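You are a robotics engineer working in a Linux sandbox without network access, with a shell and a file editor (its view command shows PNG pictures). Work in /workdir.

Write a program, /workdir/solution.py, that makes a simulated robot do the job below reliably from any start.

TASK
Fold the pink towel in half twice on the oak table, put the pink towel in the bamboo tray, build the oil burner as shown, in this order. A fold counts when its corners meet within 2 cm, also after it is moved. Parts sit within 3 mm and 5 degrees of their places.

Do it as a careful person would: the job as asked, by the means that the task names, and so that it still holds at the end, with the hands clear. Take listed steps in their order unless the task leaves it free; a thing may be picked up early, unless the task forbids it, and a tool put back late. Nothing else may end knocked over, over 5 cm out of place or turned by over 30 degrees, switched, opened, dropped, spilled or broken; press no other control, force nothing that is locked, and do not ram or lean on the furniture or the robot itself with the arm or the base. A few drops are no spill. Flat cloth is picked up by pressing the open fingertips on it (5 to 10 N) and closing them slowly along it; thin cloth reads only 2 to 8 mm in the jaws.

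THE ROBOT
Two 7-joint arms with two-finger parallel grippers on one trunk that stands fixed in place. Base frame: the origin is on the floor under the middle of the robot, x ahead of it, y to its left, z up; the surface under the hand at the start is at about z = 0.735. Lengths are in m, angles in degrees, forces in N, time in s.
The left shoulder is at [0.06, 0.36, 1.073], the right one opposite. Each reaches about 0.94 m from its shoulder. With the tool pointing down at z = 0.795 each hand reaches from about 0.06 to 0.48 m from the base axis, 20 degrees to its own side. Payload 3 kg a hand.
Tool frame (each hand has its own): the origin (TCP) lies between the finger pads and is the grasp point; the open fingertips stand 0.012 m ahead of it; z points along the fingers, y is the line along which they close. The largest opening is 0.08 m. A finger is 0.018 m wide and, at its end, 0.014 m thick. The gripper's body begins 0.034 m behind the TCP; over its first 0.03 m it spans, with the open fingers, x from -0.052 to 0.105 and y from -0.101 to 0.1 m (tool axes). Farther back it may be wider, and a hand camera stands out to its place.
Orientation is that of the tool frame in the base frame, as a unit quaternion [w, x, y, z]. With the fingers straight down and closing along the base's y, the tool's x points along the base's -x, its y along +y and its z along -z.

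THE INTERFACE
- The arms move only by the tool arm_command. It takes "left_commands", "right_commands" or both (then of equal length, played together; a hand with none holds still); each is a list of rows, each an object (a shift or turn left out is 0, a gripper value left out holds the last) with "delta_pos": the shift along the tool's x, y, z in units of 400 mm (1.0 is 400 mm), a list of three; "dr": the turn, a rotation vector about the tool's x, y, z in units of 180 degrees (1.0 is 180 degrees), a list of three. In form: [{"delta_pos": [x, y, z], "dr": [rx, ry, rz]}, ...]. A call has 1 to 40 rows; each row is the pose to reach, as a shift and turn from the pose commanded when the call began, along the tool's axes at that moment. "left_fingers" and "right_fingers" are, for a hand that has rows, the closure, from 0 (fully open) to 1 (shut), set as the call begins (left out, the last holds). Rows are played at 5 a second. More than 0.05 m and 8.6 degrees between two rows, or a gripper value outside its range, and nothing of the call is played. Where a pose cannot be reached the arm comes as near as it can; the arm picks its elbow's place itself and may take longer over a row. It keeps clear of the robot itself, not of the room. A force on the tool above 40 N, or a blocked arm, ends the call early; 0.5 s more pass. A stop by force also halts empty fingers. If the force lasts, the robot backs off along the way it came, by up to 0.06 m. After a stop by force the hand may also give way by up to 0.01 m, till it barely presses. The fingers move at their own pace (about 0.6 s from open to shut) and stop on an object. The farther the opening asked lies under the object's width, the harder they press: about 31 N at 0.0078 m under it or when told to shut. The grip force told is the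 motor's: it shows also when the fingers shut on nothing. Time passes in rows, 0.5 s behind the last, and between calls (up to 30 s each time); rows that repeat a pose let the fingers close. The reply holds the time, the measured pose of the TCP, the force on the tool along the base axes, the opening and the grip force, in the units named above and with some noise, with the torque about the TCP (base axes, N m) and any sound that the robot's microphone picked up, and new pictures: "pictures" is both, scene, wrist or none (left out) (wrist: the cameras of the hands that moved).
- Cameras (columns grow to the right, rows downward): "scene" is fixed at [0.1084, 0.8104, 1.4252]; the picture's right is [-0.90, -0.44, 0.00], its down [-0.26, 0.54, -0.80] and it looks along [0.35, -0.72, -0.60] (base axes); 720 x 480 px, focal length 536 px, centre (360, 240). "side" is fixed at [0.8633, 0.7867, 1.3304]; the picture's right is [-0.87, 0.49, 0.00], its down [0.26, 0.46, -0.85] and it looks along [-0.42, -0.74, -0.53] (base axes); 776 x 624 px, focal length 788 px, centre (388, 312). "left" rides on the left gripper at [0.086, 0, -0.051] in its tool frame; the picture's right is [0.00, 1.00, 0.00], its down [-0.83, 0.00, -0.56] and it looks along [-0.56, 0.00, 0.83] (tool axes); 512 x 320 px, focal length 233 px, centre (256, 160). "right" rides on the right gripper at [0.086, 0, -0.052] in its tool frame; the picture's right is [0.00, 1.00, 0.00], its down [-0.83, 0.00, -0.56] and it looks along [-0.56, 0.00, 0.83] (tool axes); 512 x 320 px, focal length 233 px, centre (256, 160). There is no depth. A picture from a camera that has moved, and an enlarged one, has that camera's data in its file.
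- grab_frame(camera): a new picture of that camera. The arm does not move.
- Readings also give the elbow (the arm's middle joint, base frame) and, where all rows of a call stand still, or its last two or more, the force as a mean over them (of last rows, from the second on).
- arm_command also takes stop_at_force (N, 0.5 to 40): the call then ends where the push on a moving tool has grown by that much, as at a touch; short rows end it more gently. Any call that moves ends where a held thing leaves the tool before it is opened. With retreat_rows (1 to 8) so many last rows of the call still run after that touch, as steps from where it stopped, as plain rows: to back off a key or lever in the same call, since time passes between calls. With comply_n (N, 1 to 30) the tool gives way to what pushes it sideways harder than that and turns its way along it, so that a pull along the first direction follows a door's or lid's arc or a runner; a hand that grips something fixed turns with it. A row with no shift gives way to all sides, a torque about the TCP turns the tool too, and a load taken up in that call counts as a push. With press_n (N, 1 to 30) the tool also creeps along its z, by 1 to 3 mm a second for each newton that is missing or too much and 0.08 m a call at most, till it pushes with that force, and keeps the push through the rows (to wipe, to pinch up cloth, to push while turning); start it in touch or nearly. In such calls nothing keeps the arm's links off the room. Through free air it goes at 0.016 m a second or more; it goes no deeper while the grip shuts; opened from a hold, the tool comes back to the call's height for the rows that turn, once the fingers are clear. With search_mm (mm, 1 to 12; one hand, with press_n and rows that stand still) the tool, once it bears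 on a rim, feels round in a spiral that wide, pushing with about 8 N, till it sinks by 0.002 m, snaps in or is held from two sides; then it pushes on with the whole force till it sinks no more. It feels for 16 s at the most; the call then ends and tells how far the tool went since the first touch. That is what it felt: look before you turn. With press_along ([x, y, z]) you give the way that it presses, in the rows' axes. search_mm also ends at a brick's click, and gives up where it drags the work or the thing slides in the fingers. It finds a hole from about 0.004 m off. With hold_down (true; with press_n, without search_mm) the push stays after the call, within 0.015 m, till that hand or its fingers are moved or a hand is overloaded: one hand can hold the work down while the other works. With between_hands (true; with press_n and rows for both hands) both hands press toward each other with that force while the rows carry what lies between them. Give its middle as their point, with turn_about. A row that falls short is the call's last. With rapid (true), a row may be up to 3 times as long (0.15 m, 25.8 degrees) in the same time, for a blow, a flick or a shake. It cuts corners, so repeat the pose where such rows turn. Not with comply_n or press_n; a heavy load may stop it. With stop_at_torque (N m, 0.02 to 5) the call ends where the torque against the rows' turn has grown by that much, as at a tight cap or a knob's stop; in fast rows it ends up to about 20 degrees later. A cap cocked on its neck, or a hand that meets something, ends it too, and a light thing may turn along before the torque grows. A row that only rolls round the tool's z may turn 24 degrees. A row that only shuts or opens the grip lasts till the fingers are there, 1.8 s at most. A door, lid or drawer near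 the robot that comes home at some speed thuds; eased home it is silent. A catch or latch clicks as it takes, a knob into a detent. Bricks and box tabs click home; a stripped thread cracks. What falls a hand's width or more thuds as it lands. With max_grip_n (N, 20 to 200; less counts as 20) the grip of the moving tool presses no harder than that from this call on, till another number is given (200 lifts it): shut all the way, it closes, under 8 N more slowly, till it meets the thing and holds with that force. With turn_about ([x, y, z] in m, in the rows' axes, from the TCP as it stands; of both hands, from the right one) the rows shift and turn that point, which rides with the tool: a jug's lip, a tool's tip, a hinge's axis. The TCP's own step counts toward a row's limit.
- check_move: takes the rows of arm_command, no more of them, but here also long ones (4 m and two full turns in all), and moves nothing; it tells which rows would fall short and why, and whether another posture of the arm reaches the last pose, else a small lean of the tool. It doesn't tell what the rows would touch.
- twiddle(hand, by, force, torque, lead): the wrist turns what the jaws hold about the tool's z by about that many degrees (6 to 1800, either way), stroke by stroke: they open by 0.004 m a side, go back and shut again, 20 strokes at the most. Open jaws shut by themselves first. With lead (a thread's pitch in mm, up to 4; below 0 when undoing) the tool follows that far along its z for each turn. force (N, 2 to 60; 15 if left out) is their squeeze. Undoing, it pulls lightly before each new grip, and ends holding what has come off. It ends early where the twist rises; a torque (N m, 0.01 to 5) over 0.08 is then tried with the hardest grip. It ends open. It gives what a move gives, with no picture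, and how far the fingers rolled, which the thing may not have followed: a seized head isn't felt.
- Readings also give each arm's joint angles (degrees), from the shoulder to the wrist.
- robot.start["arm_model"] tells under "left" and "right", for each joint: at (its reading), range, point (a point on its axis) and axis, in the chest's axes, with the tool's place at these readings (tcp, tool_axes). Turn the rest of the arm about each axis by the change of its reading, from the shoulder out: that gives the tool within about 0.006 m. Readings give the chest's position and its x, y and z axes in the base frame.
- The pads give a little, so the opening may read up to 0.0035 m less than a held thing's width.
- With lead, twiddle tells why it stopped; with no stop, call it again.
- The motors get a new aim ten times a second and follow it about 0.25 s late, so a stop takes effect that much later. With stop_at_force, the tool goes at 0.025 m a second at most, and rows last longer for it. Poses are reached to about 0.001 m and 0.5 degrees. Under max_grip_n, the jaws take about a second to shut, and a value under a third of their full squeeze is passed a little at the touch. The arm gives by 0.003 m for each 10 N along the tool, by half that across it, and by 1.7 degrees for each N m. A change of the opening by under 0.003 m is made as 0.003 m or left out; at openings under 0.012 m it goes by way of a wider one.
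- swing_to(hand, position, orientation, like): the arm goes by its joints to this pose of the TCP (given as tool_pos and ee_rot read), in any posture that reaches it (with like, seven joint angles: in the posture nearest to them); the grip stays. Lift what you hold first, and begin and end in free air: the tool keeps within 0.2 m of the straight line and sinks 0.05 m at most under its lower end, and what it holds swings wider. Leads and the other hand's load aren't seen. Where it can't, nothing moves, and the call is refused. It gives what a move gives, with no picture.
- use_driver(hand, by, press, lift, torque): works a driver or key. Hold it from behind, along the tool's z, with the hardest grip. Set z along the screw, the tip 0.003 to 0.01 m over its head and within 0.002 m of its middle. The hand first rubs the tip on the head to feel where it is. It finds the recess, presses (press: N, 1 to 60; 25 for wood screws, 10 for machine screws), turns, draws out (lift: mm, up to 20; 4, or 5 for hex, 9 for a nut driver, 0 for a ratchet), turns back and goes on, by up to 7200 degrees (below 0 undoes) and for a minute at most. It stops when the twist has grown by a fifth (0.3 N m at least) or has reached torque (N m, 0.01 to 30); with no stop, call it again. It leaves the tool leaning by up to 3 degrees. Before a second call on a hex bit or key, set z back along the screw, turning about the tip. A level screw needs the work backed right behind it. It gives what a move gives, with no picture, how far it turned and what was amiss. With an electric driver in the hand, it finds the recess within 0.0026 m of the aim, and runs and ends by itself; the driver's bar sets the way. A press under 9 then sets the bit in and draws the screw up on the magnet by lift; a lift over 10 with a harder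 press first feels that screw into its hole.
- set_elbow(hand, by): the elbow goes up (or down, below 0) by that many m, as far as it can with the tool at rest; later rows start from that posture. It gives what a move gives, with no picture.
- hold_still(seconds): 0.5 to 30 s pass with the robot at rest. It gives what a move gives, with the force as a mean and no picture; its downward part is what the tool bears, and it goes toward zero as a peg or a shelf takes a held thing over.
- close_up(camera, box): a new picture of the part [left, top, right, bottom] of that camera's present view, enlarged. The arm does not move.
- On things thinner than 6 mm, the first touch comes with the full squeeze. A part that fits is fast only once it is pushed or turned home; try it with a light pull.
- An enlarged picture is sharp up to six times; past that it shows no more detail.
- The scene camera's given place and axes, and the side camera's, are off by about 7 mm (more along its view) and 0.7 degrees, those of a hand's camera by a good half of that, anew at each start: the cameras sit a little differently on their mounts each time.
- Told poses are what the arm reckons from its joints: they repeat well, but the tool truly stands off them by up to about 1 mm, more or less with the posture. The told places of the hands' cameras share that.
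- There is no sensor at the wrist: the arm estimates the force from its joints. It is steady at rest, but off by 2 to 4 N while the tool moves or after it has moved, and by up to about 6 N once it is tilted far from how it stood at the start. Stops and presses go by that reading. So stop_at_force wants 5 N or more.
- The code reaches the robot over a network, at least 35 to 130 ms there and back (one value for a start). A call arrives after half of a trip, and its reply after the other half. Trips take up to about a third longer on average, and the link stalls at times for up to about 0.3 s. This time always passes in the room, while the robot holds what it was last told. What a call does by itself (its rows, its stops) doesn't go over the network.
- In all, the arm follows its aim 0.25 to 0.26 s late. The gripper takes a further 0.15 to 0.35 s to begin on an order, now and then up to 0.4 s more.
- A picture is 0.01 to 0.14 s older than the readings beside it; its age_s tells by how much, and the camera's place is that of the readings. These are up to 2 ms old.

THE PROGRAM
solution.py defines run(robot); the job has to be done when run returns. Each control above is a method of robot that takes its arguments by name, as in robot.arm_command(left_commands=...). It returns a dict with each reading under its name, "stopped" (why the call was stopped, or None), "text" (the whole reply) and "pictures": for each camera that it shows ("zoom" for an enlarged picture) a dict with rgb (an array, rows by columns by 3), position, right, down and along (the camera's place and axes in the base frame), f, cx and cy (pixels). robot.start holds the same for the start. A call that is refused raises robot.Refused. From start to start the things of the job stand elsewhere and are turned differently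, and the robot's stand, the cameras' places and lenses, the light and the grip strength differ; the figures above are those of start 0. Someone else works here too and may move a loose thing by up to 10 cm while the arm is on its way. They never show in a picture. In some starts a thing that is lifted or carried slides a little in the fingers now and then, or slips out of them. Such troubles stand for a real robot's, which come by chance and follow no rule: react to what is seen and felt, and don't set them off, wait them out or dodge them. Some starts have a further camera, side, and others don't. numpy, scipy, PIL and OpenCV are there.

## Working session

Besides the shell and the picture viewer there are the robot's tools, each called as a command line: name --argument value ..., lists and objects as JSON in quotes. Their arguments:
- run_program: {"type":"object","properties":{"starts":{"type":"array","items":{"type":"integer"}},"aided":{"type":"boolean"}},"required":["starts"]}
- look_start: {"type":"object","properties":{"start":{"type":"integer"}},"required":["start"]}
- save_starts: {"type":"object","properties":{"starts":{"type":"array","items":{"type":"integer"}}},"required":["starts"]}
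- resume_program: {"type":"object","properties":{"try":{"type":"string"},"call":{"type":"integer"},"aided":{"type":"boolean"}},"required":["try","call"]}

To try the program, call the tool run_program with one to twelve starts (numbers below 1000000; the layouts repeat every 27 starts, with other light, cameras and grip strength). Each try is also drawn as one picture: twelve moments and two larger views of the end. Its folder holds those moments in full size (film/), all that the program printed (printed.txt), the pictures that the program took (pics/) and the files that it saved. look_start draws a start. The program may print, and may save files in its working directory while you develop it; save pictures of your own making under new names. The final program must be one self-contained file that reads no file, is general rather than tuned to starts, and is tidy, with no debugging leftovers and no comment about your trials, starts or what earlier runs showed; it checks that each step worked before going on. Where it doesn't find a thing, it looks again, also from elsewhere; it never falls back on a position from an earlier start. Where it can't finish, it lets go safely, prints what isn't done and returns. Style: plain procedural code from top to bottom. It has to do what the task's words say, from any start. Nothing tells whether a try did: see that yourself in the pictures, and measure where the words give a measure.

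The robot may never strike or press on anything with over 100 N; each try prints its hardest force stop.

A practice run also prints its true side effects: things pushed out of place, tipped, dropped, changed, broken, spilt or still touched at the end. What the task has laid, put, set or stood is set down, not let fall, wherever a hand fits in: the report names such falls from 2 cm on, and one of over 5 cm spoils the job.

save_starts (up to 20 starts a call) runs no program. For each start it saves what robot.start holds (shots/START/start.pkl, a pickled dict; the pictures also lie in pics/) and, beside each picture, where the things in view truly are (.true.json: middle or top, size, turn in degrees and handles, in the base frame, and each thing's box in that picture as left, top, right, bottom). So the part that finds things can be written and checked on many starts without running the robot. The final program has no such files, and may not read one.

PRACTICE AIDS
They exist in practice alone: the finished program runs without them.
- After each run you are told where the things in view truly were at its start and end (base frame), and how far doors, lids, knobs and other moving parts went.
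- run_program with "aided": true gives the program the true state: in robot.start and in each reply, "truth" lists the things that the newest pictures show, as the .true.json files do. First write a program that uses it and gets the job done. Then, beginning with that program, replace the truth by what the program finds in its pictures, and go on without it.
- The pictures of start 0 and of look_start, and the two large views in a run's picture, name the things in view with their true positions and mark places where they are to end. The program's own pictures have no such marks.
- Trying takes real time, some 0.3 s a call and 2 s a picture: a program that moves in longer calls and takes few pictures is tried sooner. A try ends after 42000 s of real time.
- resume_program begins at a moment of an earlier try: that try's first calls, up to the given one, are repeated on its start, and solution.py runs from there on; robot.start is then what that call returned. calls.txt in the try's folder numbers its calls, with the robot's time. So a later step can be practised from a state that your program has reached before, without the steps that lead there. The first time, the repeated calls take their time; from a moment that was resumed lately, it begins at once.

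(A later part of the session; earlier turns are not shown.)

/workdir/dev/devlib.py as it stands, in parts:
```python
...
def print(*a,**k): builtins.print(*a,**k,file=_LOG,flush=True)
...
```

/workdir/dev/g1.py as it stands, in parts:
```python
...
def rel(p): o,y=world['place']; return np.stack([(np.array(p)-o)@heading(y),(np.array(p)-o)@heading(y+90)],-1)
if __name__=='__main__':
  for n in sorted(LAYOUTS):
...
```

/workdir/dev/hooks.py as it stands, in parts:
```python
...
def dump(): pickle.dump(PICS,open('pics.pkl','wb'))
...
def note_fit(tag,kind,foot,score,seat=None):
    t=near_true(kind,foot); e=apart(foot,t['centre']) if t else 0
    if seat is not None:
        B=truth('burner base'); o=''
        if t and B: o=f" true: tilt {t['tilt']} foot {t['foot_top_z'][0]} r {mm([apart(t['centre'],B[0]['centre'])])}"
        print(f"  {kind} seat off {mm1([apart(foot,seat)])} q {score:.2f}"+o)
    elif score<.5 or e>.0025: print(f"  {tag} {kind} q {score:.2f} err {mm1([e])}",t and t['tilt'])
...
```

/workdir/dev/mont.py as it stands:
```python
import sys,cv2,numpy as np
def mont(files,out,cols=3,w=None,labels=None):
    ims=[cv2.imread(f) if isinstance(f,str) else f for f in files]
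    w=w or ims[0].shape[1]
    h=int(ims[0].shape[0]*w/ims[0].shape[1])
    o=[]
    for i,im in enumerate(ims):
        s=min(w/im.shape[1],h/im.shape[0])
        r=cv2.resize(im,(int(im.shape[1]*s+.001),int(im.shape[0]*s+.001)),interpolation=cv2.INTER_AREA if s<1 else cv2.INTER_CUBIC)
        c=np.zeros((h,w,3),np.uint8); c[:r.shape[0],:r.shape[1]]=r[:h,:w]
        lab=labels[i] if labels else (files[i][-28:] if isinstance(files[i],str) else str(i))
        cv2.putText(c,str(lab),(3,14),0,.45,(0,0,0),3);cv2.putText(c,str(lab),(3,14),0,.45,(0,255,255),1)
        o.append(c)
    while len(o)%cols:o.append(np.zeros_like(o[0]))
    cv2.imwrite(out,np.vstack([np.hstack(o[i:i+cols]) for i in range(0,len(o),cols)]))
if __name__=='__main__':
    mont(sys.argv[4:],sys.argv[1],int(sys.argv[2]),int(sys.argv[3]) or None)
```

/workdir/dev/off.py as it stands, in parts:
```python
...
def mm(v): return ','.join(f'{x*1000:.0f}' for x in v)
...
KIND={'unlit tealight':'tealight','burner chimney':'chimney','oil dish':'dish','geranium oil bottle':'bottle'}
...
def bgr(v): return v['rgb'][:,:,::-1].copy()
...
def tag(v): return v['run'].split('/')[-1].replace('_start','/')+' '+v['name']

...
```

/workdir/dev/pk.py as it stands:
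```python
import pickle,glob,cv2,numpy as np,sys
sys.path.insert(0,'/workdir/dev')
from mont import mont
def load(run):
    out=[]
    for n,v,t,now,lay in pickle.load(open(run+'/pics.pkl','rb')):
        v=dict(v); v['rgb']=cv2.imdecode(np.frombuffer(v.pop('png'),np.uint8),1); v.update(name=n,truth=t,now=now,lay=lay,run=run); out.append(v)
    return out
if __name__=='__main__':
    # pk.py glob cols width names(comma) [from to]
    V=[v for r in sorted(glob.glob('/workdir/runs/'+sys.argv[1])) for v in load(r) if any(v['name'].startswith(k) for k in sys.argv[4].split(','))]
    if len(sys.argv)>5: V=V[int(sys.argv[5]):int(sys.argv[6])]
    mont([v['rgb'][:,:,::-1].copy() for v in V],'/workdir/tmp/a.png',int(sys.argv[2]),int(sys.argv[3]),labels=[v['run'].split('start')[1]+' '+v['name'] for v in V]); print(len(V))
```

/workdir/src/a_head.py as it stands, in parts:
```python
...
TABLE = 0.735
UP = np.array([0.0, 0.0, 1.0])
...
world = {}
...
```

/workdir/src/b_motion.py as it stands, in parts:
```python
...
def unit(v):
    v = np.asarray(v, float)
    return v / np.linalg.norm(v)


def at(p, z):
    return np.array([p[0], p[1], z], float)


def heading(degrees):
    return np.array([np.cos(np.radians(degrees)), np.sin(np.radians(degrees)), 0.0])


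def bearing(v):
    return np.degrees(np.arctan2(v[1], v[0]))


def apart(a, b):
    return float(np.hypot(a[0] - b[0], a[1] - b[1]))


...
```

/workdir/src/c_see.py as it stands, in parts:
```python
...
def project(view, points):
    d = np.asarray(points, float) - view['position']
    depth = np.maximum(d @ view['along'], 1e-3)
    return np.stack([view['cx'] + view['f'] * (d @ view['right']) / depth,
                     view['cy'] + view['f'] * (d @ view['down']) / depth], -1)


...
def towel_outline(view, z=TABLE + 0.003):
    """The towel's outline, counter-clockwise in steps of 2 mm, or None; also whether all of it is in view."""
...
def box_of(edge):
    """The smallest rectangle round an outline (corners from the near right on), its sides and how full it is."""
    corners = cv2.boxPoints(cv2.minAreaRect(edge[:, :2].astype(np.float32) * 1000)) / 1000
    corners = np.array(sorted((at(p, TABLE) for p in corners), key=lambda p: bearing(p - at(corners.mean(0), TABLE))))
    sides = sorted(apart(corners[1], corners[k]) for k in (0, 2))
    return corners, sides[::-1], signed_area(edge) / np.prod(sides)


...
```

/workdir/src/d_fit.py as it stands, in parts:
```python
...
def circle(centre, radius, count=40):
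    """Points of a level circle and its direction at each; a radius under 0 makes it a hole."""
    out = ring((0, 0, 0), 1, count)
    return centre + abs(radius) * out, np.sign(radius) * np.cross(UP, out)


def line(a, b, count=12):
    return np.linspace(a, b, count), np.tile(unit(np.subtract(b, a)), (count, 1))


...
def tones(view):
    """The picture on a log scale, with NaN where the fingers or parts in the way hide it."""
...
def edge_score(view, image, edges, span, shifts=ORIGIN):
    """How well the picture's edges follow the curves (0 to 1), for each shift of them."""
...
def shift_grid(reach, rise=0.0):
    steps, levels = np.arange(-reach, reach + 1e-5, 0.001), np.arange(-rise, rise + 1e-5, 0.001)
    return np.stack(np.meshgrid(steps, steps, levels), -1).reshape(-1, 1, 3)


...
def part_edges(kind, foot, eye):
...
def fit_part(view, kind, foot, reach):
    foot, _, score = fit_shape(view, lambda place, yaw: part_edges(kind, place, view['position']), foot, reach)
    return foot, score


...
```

View /workdir/tmp/a.png

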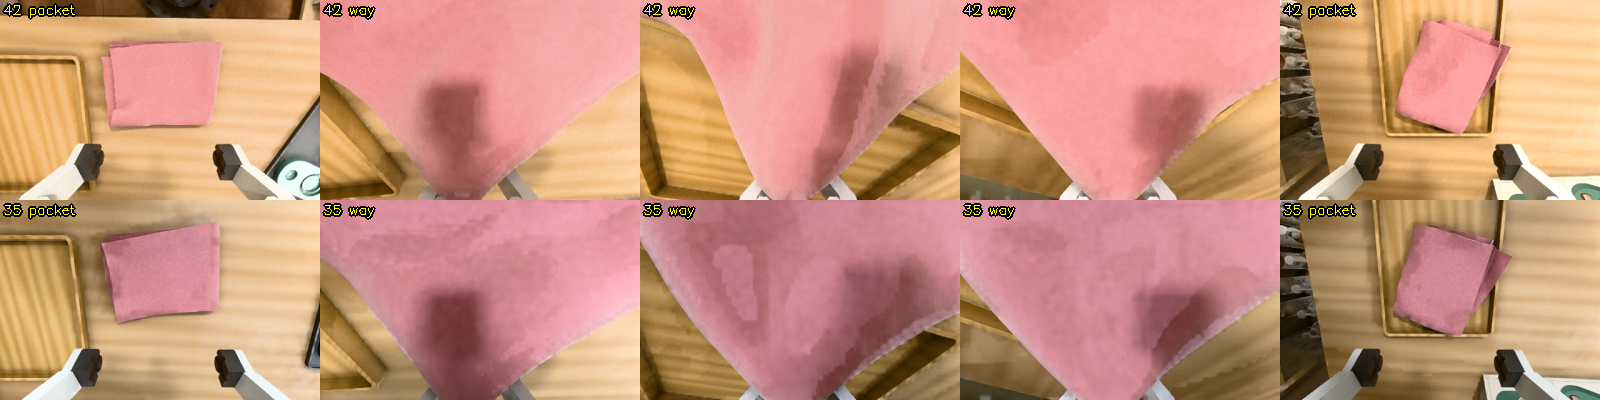

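```bash
cd /workdir && for r in runs/06[4-9]* runs/07*; do echo $r $(stat -c %y $r/solution.py | cut -c12-19) $(stat -c %y $r/log.txt | cut -c12-19) $(stat -c %y $r/film.png | cut -c12-19) $(ls -l --time-style=+%T $r/pics | sed -n '2p;$p' | awk '{print $6}') $(tail -1 $r/log.txt); done
```

```text
runs/064_start23 06:01:42 06:45:49 00:00:00 00:00:00 00:00:00 END t 835.7 calls 419
runs/064_start25 06:01:27 07:24:50 00:00:00 00:00:00 00:00:00 END t 1302.6 calls 603
runs/064_start26 06:01:25 06:23:14 00:00:00 00:00:00 00:00:00 END t 382.7 calls 196
runs/064_start28 06:01:26 06:23:57 00:00:00 00:00:00 00:00:00 END t 426.3 calls 222
runs/064_start35 06:01:26 07:12:05 00:00:00 00:00:00 00:00:00 END t 1298.9 calls 666
runs/064_start37 06:01:26 06:10:40 00:00:00 00:00:00 00:00:00 END t 360.9 calls 200
runs/064_start38 06:01:23 06:17:16 00:00:00 00:00:00 00:00:00 END t 309.0 calls 160
runs/064_start42 06:01:47 06:17:33 00:00:00 00:00:00 00:00:00 END t 355.2 calls 185
runs/065_start42 07:54:06 08:01:04 00:00:00 00:00:00 00:00:00 END t 269.9 calls 40
runs/066_start38 08:01:25 08:07:32 00:00:00 00:00:00 00:00:00 END t 305.2 calls 41
runs/067_start28 08:07:57 08:23:49 00:00:00 00:00:00 00:00:00 END t 425.1 calls 40
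runs/068_start42 08:26:01 08:29:37 00:00:00 00:00:00 00:00:00 END t 270.9 calls 41
runs/069_start28 08:30:19 08:33:45 00:00:00 00:00:00 00:00:00 END t 431.9 calls 43
runs/070_start42 08:37:15 08:39:51 00:00:00 00:00:00 00:00:00 END t 258.5 calls 17
runs/071_start35 08:40:38 08:51:13 00:00:00 00:00:00 00:00:00 END t 381.4 calls 17
runs/072_start42 08:52:04 08:54:54 00:00:00 00:00:00 00:00:00 END t 272.8 calls 22
runs/073_start35 08:55:25 08:57:57 00:00:00 00:00:00 00:00:00 END t 396.4 calls 22
```

```bash
cd /workdir && cat > dev/f2.py <<'E'
# collect close views of the open corner (hover before the bite, after3) -> tmp/corner.pkl
exec(open('/workdir/dev/off.py').read())
import pickle
out=[]
for r in sorted(glob.glob('/workdir/runs/05[4-9]*')+glob.glob('/workdir/runs/06*')):
    try: V=load(r)
    except Exception: continue
    roles=None
    for k,v in enumerate(V):
        T=[t for t in v['truth'] or [] if t['name']=='pink towel']
        if not T: continue
        c=np.array(T[0]['own_corners'])
        if v['name']=='strip': l=np.argsort(c[:,1]); roles=sorted(l[:2],key=lambda k:c[k,2])+sorted(l[2:],key=lambda k:-c[k,2])
        if roles and (v['name']=='after3' or v['name']=='hover' and V[k-1]['name']=='packet') and max(apart(p,q) for p in c for q in c)<.1:
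            v['c']=c[roles]; v['far']=V[k-1] if v['name']=='hover' else V[min(k+1,len(V)-1)]; out.append(v)
pickle.dump(out,open('/workdir/tmp/corner.pkl','wb')); print(len(out))
ims=[];lab=[]
for v in out[-24:]:
    u=np.round(project(v,v['c'].mean(0)+.012*unit(at(v['along'],0)))).astype(int); im=np.pad(bgr(v),((300,300),(300,300),(0,0)))
    im=im[u[1]+300-70:u[1]+300+70,u[0]+300-100:u[0]+300+100].copy()
    for j,p in enumerate(v['c']): cv2.circle(im,tuple((project(v,p)-u+(100,70)).astype(int).tolist()),1,[(0,0,0),(255,0,0),(0,160,0),(255,255,255)][j],-1)
    ims.append(im); lab.append(tag(v)[1:8])
mont(ims,'/workdir/tmp/a.png',6,260,labels=lab)
E
python3 dev/f2.py
```

```text
36
```

View /workdir/tmp/a.png

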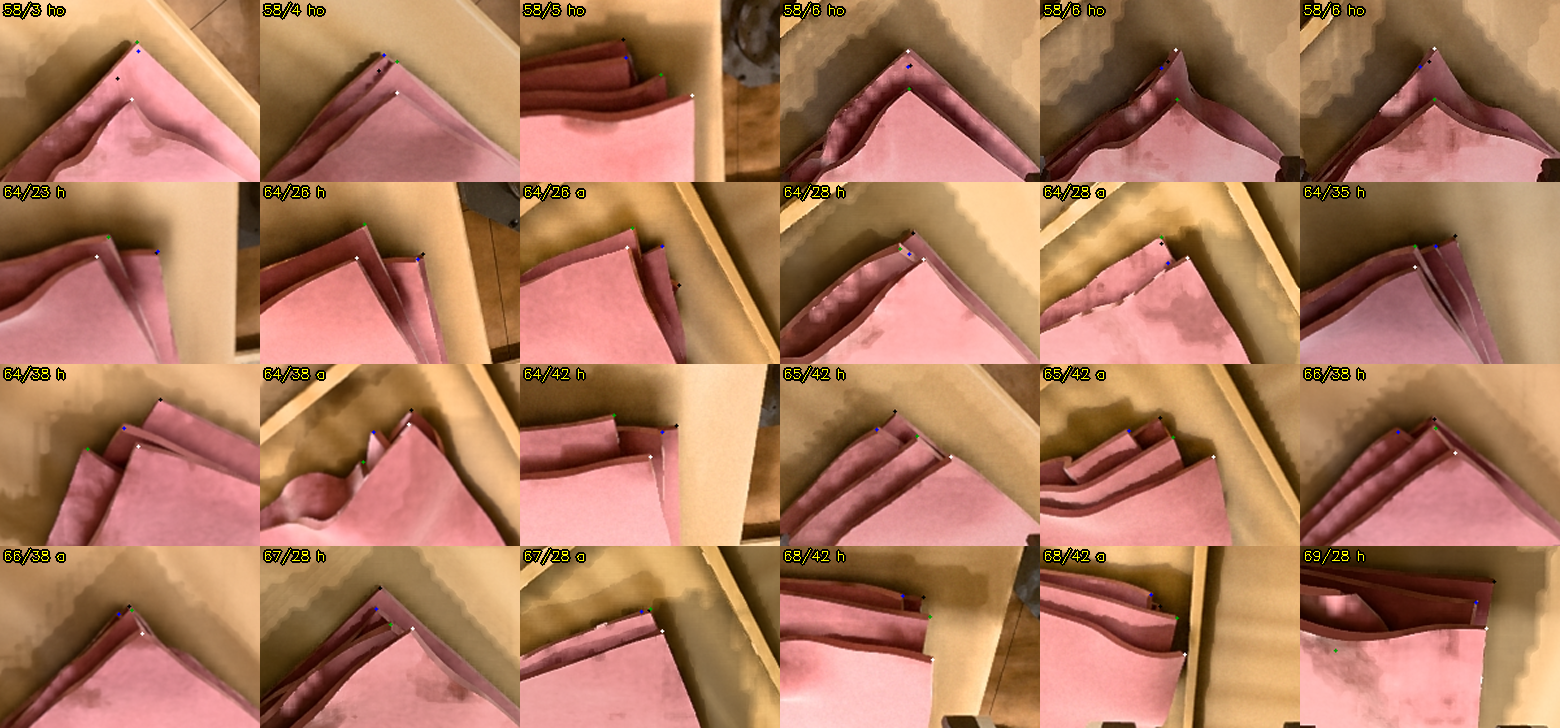

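```bash
cd /workdir && cat > dev/f3.py <<'E'
exec(open('/workdir/dev/off.py').read())
import pickle
def marks_near(edge, p, reach=0.03): return edge[np.linalg.norm((edge - p)[:, :2], axis=1) < reach]
def corner_spread(view, guess, ways, level):
    edge = towel_outline(view, level + 0.008)[0]
    marks = marks_near(edge, guess, 0.05)
    tips = [marks[np.argmin(marks @ (a + 0.4 * b))] for a, b in (ways, ways[::-1])]
    start = at(tips[0] / 2 + tips[1] / 2, level + 0.018)
    image, shifts = tones(view), shift_grid(0.03) + 0.018 * sum(ways)
    scores = np.min([np.max([edge_score(view, image, line(start + 0.002 * heading(yaw), start + LEN * heading(yaw), 16), SPAN, shifts)
                             for yaw in bearing(way) + np.arange(-20, 21, 4)], 0) for way in ways], 0)
    good = scores > min(THR, scores.max() * 0.8)
    top = start + shifts[good, 0][np.argmax(shifts[good, 0] @ sum(ways) + 0.01 * scores[good])]
    return max(apart(a, b) for a in tips for b in (top, *tips)), top, tips, scores.max()
if __name__=='__main__':
  D=pickle.load(open('/workdir/tmp/corner.pkl','rb'))
  for LEN,SPAN,THR in eval(sys.argv[1]):
    o=[];ims=[];lab=[]
    for v in D:
        world.update(v['lay']['world']); c=v['c']; far=towel_outline(v['far'],TABLE+.014)[0]
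        box=box_of(far)[0]; n=np.argmin(np.linalg.norm((box-c.mean(0))[:,:2],axis=1)); ways=[unit(box[(n+w)%4]-box[n]) for w in(1,-1)]
        s,top,tips,m=corner_spread(v,box[n],ways,TABLE+.004*(v['name']=='after3'))
        t=max(apart(p,q) for p in c for q in c); o.append((round(t*1000),round(s*1000),round(min(apart(top,p) for p in c)*1000)))
        u=np.round(project(v,c.mean(0)+.012*unit(at(v['along'],0)))).astype(int); im=np.pad(bgr(v),((300,300),(300,300),(0,0)))
        im=im[u[1]+300-70:u[1]+300+70,u[0]+300-100:u[0]+300+100].copy()
        for j,p in enumerate([top,*tips]): cv2.circle(im,tuple((project(v,p)-u+(100,70)).astype(int).tolist()),2,(255,0,0) if j else (0,255,0),-1)
        ims.append(im); lab.append(f'{o[-1]}')
    print(LEN,SPAN,THR,' '.join('%d/%d(%d)'%x for x in sorted(o)))
  mont([i for i,x in zip(ims,o) if x[2]>5][:18],'/workdir/tmp/a.png',6,200,labels=[i for i,x in zip(lab,o) if x[2]>5][:18])
E
python3 dev/f3.py "[(.025,1.5,.35),(.025,1.5,.5),(.035,1.5,.4),(.03,1.5,.4)]"
```

```text
0.025 1.5 0.35 10/14(6) 10/14(10) 11/18(11) 13/17(11) 13/21(10) 14/19(5) 14/26(9) 14/32(24) 15/24(14) 15/25(11) 16/21(8) 16/51(44) 17/14(8) 17/25(11) 17/27(11) 18/24(11) 20/66(51) 21/42(21) 22/29(8) 23/52(36) 25/33(12) 26/15(6) 26/27(9) 26/34(14) 28/20(11) 29/29(9) 32/25(17) 33/32(9) 33/36(12) 35/46(12) 36/47(18) 40/6(6) 40/42(4) 45/24(8) 50/41(4) 83/62(23)
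0.025 1.5 0.5 10/12(6) 10/13(6) 11/15(8) 13/15(9) 13/17(6) 14/19(5) 14/21(5) 14/30(22) 15/21(11) 15/22(7) 16/19(6) 16/30(20) 17/12(9) 17/25(10) 17/26(9) 18/22(8) 20/29(9) 21/42(21) 22/29(8) 23/30(10) 25/29(7) 26/11(4) 26/26(8) 26/33(13) 28/18(9) 29/28(7) 32/18(10) 33/32(7) 33/36(10) 35/46(8) 36/46(16) 40/4(4) 40/42(4) 45/22(6) 50/41(2) 83/20(6)
0.035 1.5 0.4 10/15(7) 10/15(11) 11/19(11) 13/17(11) 13/21(10) 14/19(5) 14/28(12) 14/34(26) 15/24(13) 15/25(12) 16/21(8) 16/34(25) 17/15(10) 17/26(12) 17/27(11) 18/24(11) 20/65(50) 21/42(21) 22/31(11) 23/32(12) 25/33(12) 26/14(5) 26/28(10) 26/36(16) 28/20(11) 29/29(9) 32/21(12) 33/31(11) 33/36(12) 35/46(11) 36/49(20) 40/5(5) 40/42(5) 45/23(7) 50/41(5) 83/22(8)
0.03 1.5 0.4 10/14(6) 10/14(10) 11/18(10) 13/17(11) 13/20(8) 14/19(5) 14/25(9) 14/33(25) 15/24(12) 15/25(11) 16/21(8) 16/35(26) 17/13(9) 17/25(11) 17/27(11) 18/25(11) 20/66(50) 21/42(21) 22/29(9) 23/51(35) 25/34(12) 26/14(5) 26/27(9) 26/35(15) 28/20(11) 29/29(9) 32/20(12) 33/32(9) 33/36(12) 35/46(12) 36/47(18) 40/4(4) 40/42(5) 45/23(7) 50/41(4) 83/19(5)
```

```bash
cd /workdir && python3 - <<'E'
p='dev/f3.py'; s=open(p).read()
s=s.replace("good = scores > min(THR, scores.max() * 0.8)","grid = scores.reshape(61, 61)\n    good = ((grid == ndimage.maximum_filter(grid, 7)) & (grid > min(THR, grid.max() * 0.8))).ravel()")
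s=s.replace("if x[2]>5","if x[2]>6 or abs(x[0]-x[1])>7")
open(p,'w').write(s)
E
python3 dev/f3.py "[(.025,1.5,.45),(.025,1.5,.55),(.02,1.5,.6),(.03,2,.55),(.03,1.5,.5)]"
```

```text
0.025 1.5 0.45 10/8(2) 10/10(3) 11/9(0) 13/11(4) 13/16(5) 14/13(4) 14/19(1) 14/24(16) 15/20(4) 15/21(10) 16/16(3) 16/25(16) 17/7(3) 17/18(3) 17/22(6) 18/16(4) 20/65(49) 21/41(19) 22/23(2) 23/51(35) 25/27(2) 26/10(6) 26/21(3) 26/32(11) 28/12(2) 29/26(3) 32/16(5) 33/31(2) 33/34(8) 35/46(5) 36/44(7) 40/4(2) 40/42(2) 45/19(1) 50/41(4) 83/16(2)
0.025 1.5 0.55 10/8(2) 10/10(3) 11/9(0) 13/11(4) 13/16(5) 14/13(4) 14/19(1) 14/24(16) 15/20(4) 15/21(10) 16/16(3) 16/25(16) 17/7(3) 17/18(3) 17/22(6) 18/16(4) 20/24(3) 21/41(19) 22/23(2) 23/23(3) 25/27(2) 26/10(6) 26/21(3) 26/32(11) 28/12(2) 29/26(3) 32/16(5) 33/31(2) 33/34(8) 35/46(5) 36/44(7) 40/4(2) 40/42(2) 45/19(1) 50/41(4) 83/16(2)
0.02 1.5 0.6 10/8(2) 10/11(4) 11/11(4) 13/11(4) 13/15(4) 14/15(3) 14/19(2) 14/24(16) 15/19(3) 15/21(10) 16/16(3) 16/25(16) 17/7(3) 17/19(4) 17/21(5) 18/18(3) 20/23(2) 21/40(19) 22/24(2) 23/22(2) 25/27(2) 26/10(5) 26/22(4) 26/32(11) 28/12(2) 29/27(3) 32/16(6) 33/31(2) 33/34(8) 35/46(5) 36/44(7) 40/4(1) 40/42(2) 45/19(1) 50/41(5) 83/17(3)
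0.03 2 0.55 10/9(3) 10/10(3) 11/8(1) 13/11(4) 13/17(8) 14/16(3) 14/19(1) 14/23(15) 15/20(5) 15/20(10) 16/15(3) 16/25(16) 17/7(3) 17/20(5) 17/21(3) 18/19(4) 20/64(49) 21/40(20) 22/23(2) 23/22(2) 25/27(2) 26/10(6) 26/23(4) 26/29(8) 28/12(2) 29/27(3) 32/18(10) 33/30(3) 33/34(8) 35/46(5) 36/44(8) 40/4(1) 40/42(1) 45/19(1) 50/41(4) 83/16(2)
0.03 1.5 0.5 10/9(3) 10/10(3) 11/8(1) 13/11(4) 13/17(8) 14/15(3) 14/19(1) 14/24(16) 15/18(3) 15/21(10) 16/16(3) 16/25(16) 17/9(4) 17/21(5) 17/22(6) 18/16(4) 20/64(49) 21/40(19) 22/23(2) 23/23(4) 25/30(5) 26/11(2) 26/21(3) 26/31(10) 28/12(2) 29/27(3) 32/15(6) 33/30(3) 33/33(7) 35/46(5) 36/44(10) 40/4(1) 40/42(1) 45/19(2) 50/41(3) 83/17(3)
```

View /workdir/tmp/a.png

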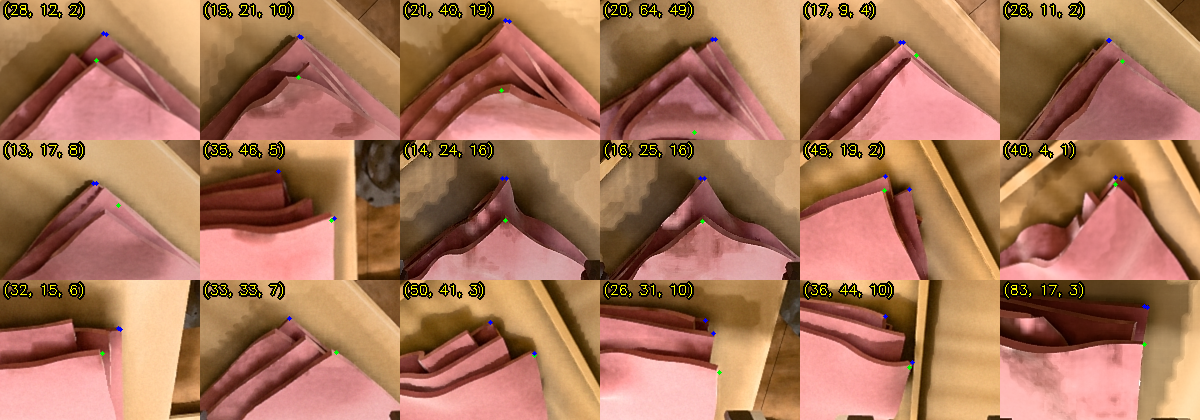

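```bash
cd /workdir && grep -n -A9 '^@265' runs/064_start35/log.txt | cut -c1-260; grep -A12 '@297' runs/064_start35/log.txt | cut -c1-200 | tail -9; python3 dev/tt.py '064_start35' 3000 | sed 's/!MEET@[0-9]* m[0-9.]*//g' | tail -12 | cut -c1-400; grep -A7 '^@592' runs/064_start25/log.txt | cut -c1-200
```

```text
  [@304 left hand out of reach, approached as far as the arm can: row 1 (row 1: the arm would meet the other arm; short by 0.021 m and 0.0 degrees)]
  @304 MISS 168.3 -128,-629,-204
  [@305 left hand out of reach, approached as far as the arm can: row 1 (row 1: the arm would meet the other arm; short by 0.04 m and 0.0 degrees)]
  @305 MISS 10.0 0,-0,-40
  [@306 left hand out of reach, approached as far as the arm can: row 1 (row 1: the arm would meet the other arm; short by 0.04 m and 0.0 degrees)]
  @306 MISS 10.0 0,0,-40
  [@307 left hand out of reach, approached as far as the arm can: row 1 (row 1: the arm would meet the other arm; short by 0.04 m and 0.0 degrees)]
  @307 MISS 10.0 0,0,-40
  [@308 left hand out of reach, approached as far as the arm can: row 1 (row 1: the arm would meet the other arm; short by 0.04 m and 0.0 degrees)]
@561 PAC spread 41 : 5,-2 31,-27 16,-19 [216,170 .92] 
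@563 S.29 1r(139) b9.0 
@585 S.2 1r(133) b0.0 
@616 S.22 1r(113) b8.3 
@638 S.21 1r(17) 
@642 S.21 1r(163) 
@646 S.21 1r(15) 
@650 S.21 1r(163) 
@654 S.21 1r(16) 
@658 S.21 1r(17) 
@662 S.21 1r(16) 
END t 1298.9 calls 666
@592 t=1285.3 spread: open 0.36 154,-79 -5,-122 161,-170 173,204
  @592 one r -17,-130 dir 16 true 14
  r shift 22,15 (1.6) @596 t=1290.8 spread: open 0.36 154,-79 -5,-122 161,-170 173,204
  @596 one r -18,-129 dir 14 true 15
  r shift 22,14 (2.0) @600 t=1296.4 spread: open 0.36 154,-79 -5,-122 161,-170 173,204
  @600 one r -19,-129 dir 14 true 15
  r shift 22,14 (2.1) Not done: the towel could not be folded
END t 1302.6 calls 603
```

```bash
cd /workdir && grep -A7 't=.*spread' runs/064_start35/log.txt | grep -A9 '^@265\|@265 t' | cut -c1-220 | head -12; grep -m3 -B4 -A1 'meet' runs/064_start35/log.txt | cut -c1-220 | head -8; python3 - <<'E'
import sys; sys.path.insert(0,'/workdir/dev')
from pk import load
import numpy as np
for v in load('/workdir/runs/064_start35'):
    if 268<v['lay']['call']<345: n=v['now']; print(v['lay']['call'],v['name'],v['hand'],n['left_tool_pos'],n['right_tool_pos'],np.round(n['left_joint angles']).astype(int).tolist(),np.round(n['right_joint angles']).astype(int).tolist())
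E
```

```text
  r shift 25,15 (10.3) @265 t=498.9 spread: open 0.23 91,-364 74,-213 53,-311 81,-333
@267 t=501.6 spread: open 0.23 91,-364 74,-213 53,-311 81,-333
  @267 one r 53,-415 dir 55 true 64
  r shift 2,6 (1.3) @274 bite gap 8.6 z 764
  @280 one l -6,-132 dir -18 true 8
  [@281 left hand out of reach, approached as far as the arm can: row 6 (row 6: the arm would meet the other arm; short by 0.034 m and 4.0 degrees)]
  @281 MISS 17.6 15,28,63
  [@282 left hand out of reach, approached as far as the arm can: row 1 (row 1: the arm would meet the other arm; short by 0.026 m and 0.0 degrees)]
  @282 MISS 6.6 1,-0,-26
--
@267 t=501.6 spread: open 0.23 91,-364 74,-213 53,-311 81,-333
  @267 one r 53,-415 dir 55 true 64
  r shift 2,6 (1.3) @274 bite gap 8.6 z 764
  @280 one l -6,-132 dir -18 true 8
  [@281 left hand out of reach, approached as far as the arm can: row 6 (row 6: the arm would meet the other arm; short by 0.034 m and 4.0 degrees)]
  @281 MISS 17.6 15,28,63
  [@282 left hand out of reach, approached as far as the arm can: row 1 (row 1: the arm would meet the other arm; short by 0.026 m and 0.0 degrees)]
  @282 MISS 6.6 1,-0,-26
269 hover right [0.5191, 0.4604, 1.0993] [0.4635, -0.4501, 0.8105] [-9, -15, -3, 130, -1, 64, -72] [-4, 12, -7, 153, 5, 15, -71]
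280 tip left [0.4887, 0.0212, 0.9559] [0.4774, -0.344, 0.859] [12, 18, 25, 112, 5, 68, 34] [10, 3, -7, 153, 1, 24, -96]
326 spread right [0.5204, 0.4588, 1.0996] [0.5322, -0.0439, 1.047] [2, -15, -13, 130, -4, 64, -69] [-115, -20, 140, 99, 21, 86, 20]
330 hover right [0.5205, 0.4589, 1.0996] [0.3829, -0.1938, 0.8097] [2, -15, -13, 130, -4, 64, -69] [-111, -9, 144, 161, 25, 13, 30]
341 tip left [0.4875, 0.0209, 0.9564] [0.4761, -0.345, 0.8599] [20, 17, 16, 112, 8, 69, 32] [-20, 3, 21, 154, -2, 23, -94]
343 hover left [0.4551, -0.0029, 0.8107] [0.4762, -0.3449, 0.8598] [18, 27, 22, 129, -21, 28, -47] [-20, 3, 21, 154, -2, 23, -94]
```

```bash
cd /workdir && cat > dev/f4.py <<'E'
# seated fits in 'base' pictures
exec(open('/workdir/dev/off.py').read())
import pickle
out=[]
for r in sorted(glob.glob('/workdir/runs/'+sys.argv[1])):
    try: V=load(r)
    except Exception: continue
    for k,v in enumerate(V):
        if v['name']=='base' and V[k-1]['name'].startswith('over'): v['kind']=V[k-1]['name'][5:]; v['after']=V[min(k+1,len(V)-1)]['lay']['world']; out.append(v)
pickle.dump(out,open('/workdir/tmp/seat.pkl','wb')); print(len(out))
ims=[];lab=[]
for v in out:
    if v['kind'] not in('chimney','bottle'): continue
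    world.update(v['after']); c,yaw=world['base']; B=[t for t in v['truth'] if t['name']=='burner base'][0]
    T=[t for t in v['truth'] if KIND.get(t['name'])==v['kind'] and apart(t['centre'],c)<.07]
    if not T: continue
    t=T[-1]; seat=at(t['centre'],t['foot_top_z'][0]); foot,score=fit_part(v,v['kind'],at(seat,.747),.012)
    im=bgr(v)
    for p in project(v,part_edges(v['kind'],foot,v['position'])[0]): cv2.circle(im,(int(p[0]),int(p[1])),0,(0,0,255),-1)
    u=project(v,c+UP*.02).astype(int); ims.append(np.pad(im,((99,99),(0,0),(0,0)))[u[1]+99-70:u[1]+99+70,u[0]-125:u[0]+125]); lab.append(f"{v['kind'][:2]} {mm((foot-seat)[:2])} {score:.2f} z{mm([seat[2]-.747])}")
mont(ims[:18],'/workdir/tmp/a.png',6,250,labels=lab[:18]); print(lab[18:])
E
python3 dev/f4.py '058*'
```

```text
36
['ch 0,0 0.32 z0', 'bo -0,2 0.61 z0', 'bo 0,-1 0.48 z0', 'ch 1,-1 0.30 z0', 'bo 1,0 0.58 z0', 'bo 1,-1 0.72 z0', 'bo 1,-1 0.66 z0']
```

View /workdir/tmp/a.png

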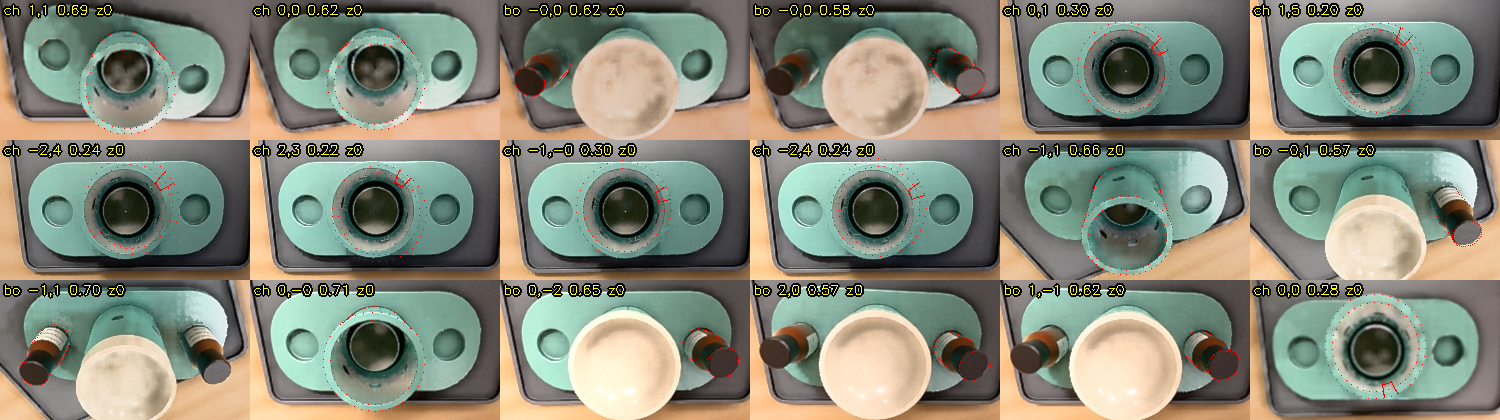

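```bash
cd /workdir && grep -h 'seat off' runs/058*/log.txt | grep -oE 'dz [-0-9.]+|[a-z]+ seat off.*' | tr '\n' ' ' | sed 's/ true: tilt/ t/g; s/seat off//g; s/foot 0.//g' | fold -w 220; python3 - <<'E'
import json,glob
T=json.load(open(sorted(glob.glob('/workdir/start0/pics/*scene.true.json'))[0])) if glob.glob('/workdir/start0/pics/*scene.true.json') else None
print(T and str(T)[:300])
E
```

```text
dz 0.3 tealight  0.8 q 0.90 t 0 747 r 0 dz 0.3 chimney  3.3 q 0.69 t 0 747 r 1 dz 0.6 chimney  0.4 q 0.62 t 0 747 r 0 dz 0.7 dish  0.4 q 0.75 t 0 808 r 0 dz -0.5 bottle  0.4 q 0.62 t 0 747 r 61 dz -0.4 bottle  0.8 q 0.58
 t 0 747 r 59 dz 0.2 tealight  0.9 q 0.93 t 0 747 r 1 dz 0.3 chimney  6.9 q 0.18 t 0 747 r 0 dz -0.2 chimney  5.2 q 0.20 t 0 747 r 1 dz 0.3 chimney  5.8 q 0.24 t 0 747 r 1 dz 0.1 chimney  4.9 q 0.23 t 0 747 r 0 dz -1.0 c
himney  6.0 q 0.17 t 0 747 r 1 dz -0.9 chimney  4.7 q 0.20 t 0 747 r 1 dz 0.1 tealight  0.5 q 0.92 t 0 747 r 0 dz -0.2 chimney  1.1 q 0.66 t 0 747 r 1 dz 0.9 dish  0.2 q 0.72 t 0 808 r 1 dz -0.3 bottle  0.5 q 0.57 t 0 74
7 r 60 dz -0.2 bottle  0.7 q 0.70 t 0 747 r 60 dz 0.8 tealight  0.7 q 0.93 t 0 747 r 1 dz 0.0 chimney  0.3 q 0.71 t 0 747 r 0 dz 1.5 dish  1.7 q 0.77 t 0 808 r 1 dz -0.1 bottle  0.7 q 0.65 t 0 747 r 61 dz 2.6 bottle  5.0
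 q 0.64 t 0 747 r 61 dz 0.5 bottle  2.2 q 0.68 t 0 747 r 60 dz 1.1 tealight  0.3 q 0.92 t 0 747 r 0 dz 0.2 chimney  0.2 q 0.28 t 0 747 r 0 dz 0.4 chimney  0.1 q 0.32 t 0 747 r 0 dz 1.6 dish  0.9 q 0.43 t 0 808 r 1 dz 0.1
 bottle  1.5 q 0.61 t 0 747 r 60 dz -0.3 bottle  1.2 q 0.50 t 0 747 r 60 dz 0.6 tealight  1.4 q 0.88 t 0 747 r 1 dz 0.2 chimney  0.9 q 0.30 t 0 747 r 0 dz 1.7 dish  1.6 q 0.53 t 0 808 r 1 dz -0.1 bottle  1.0 q 0.57 t 0 7
47 r 59 dz -0.9 bottle  4.7 q 0.71 t 0 747 r 60 dz -0.2 bottle  0.6 q 0.69 t 0 747 r 61 None
```

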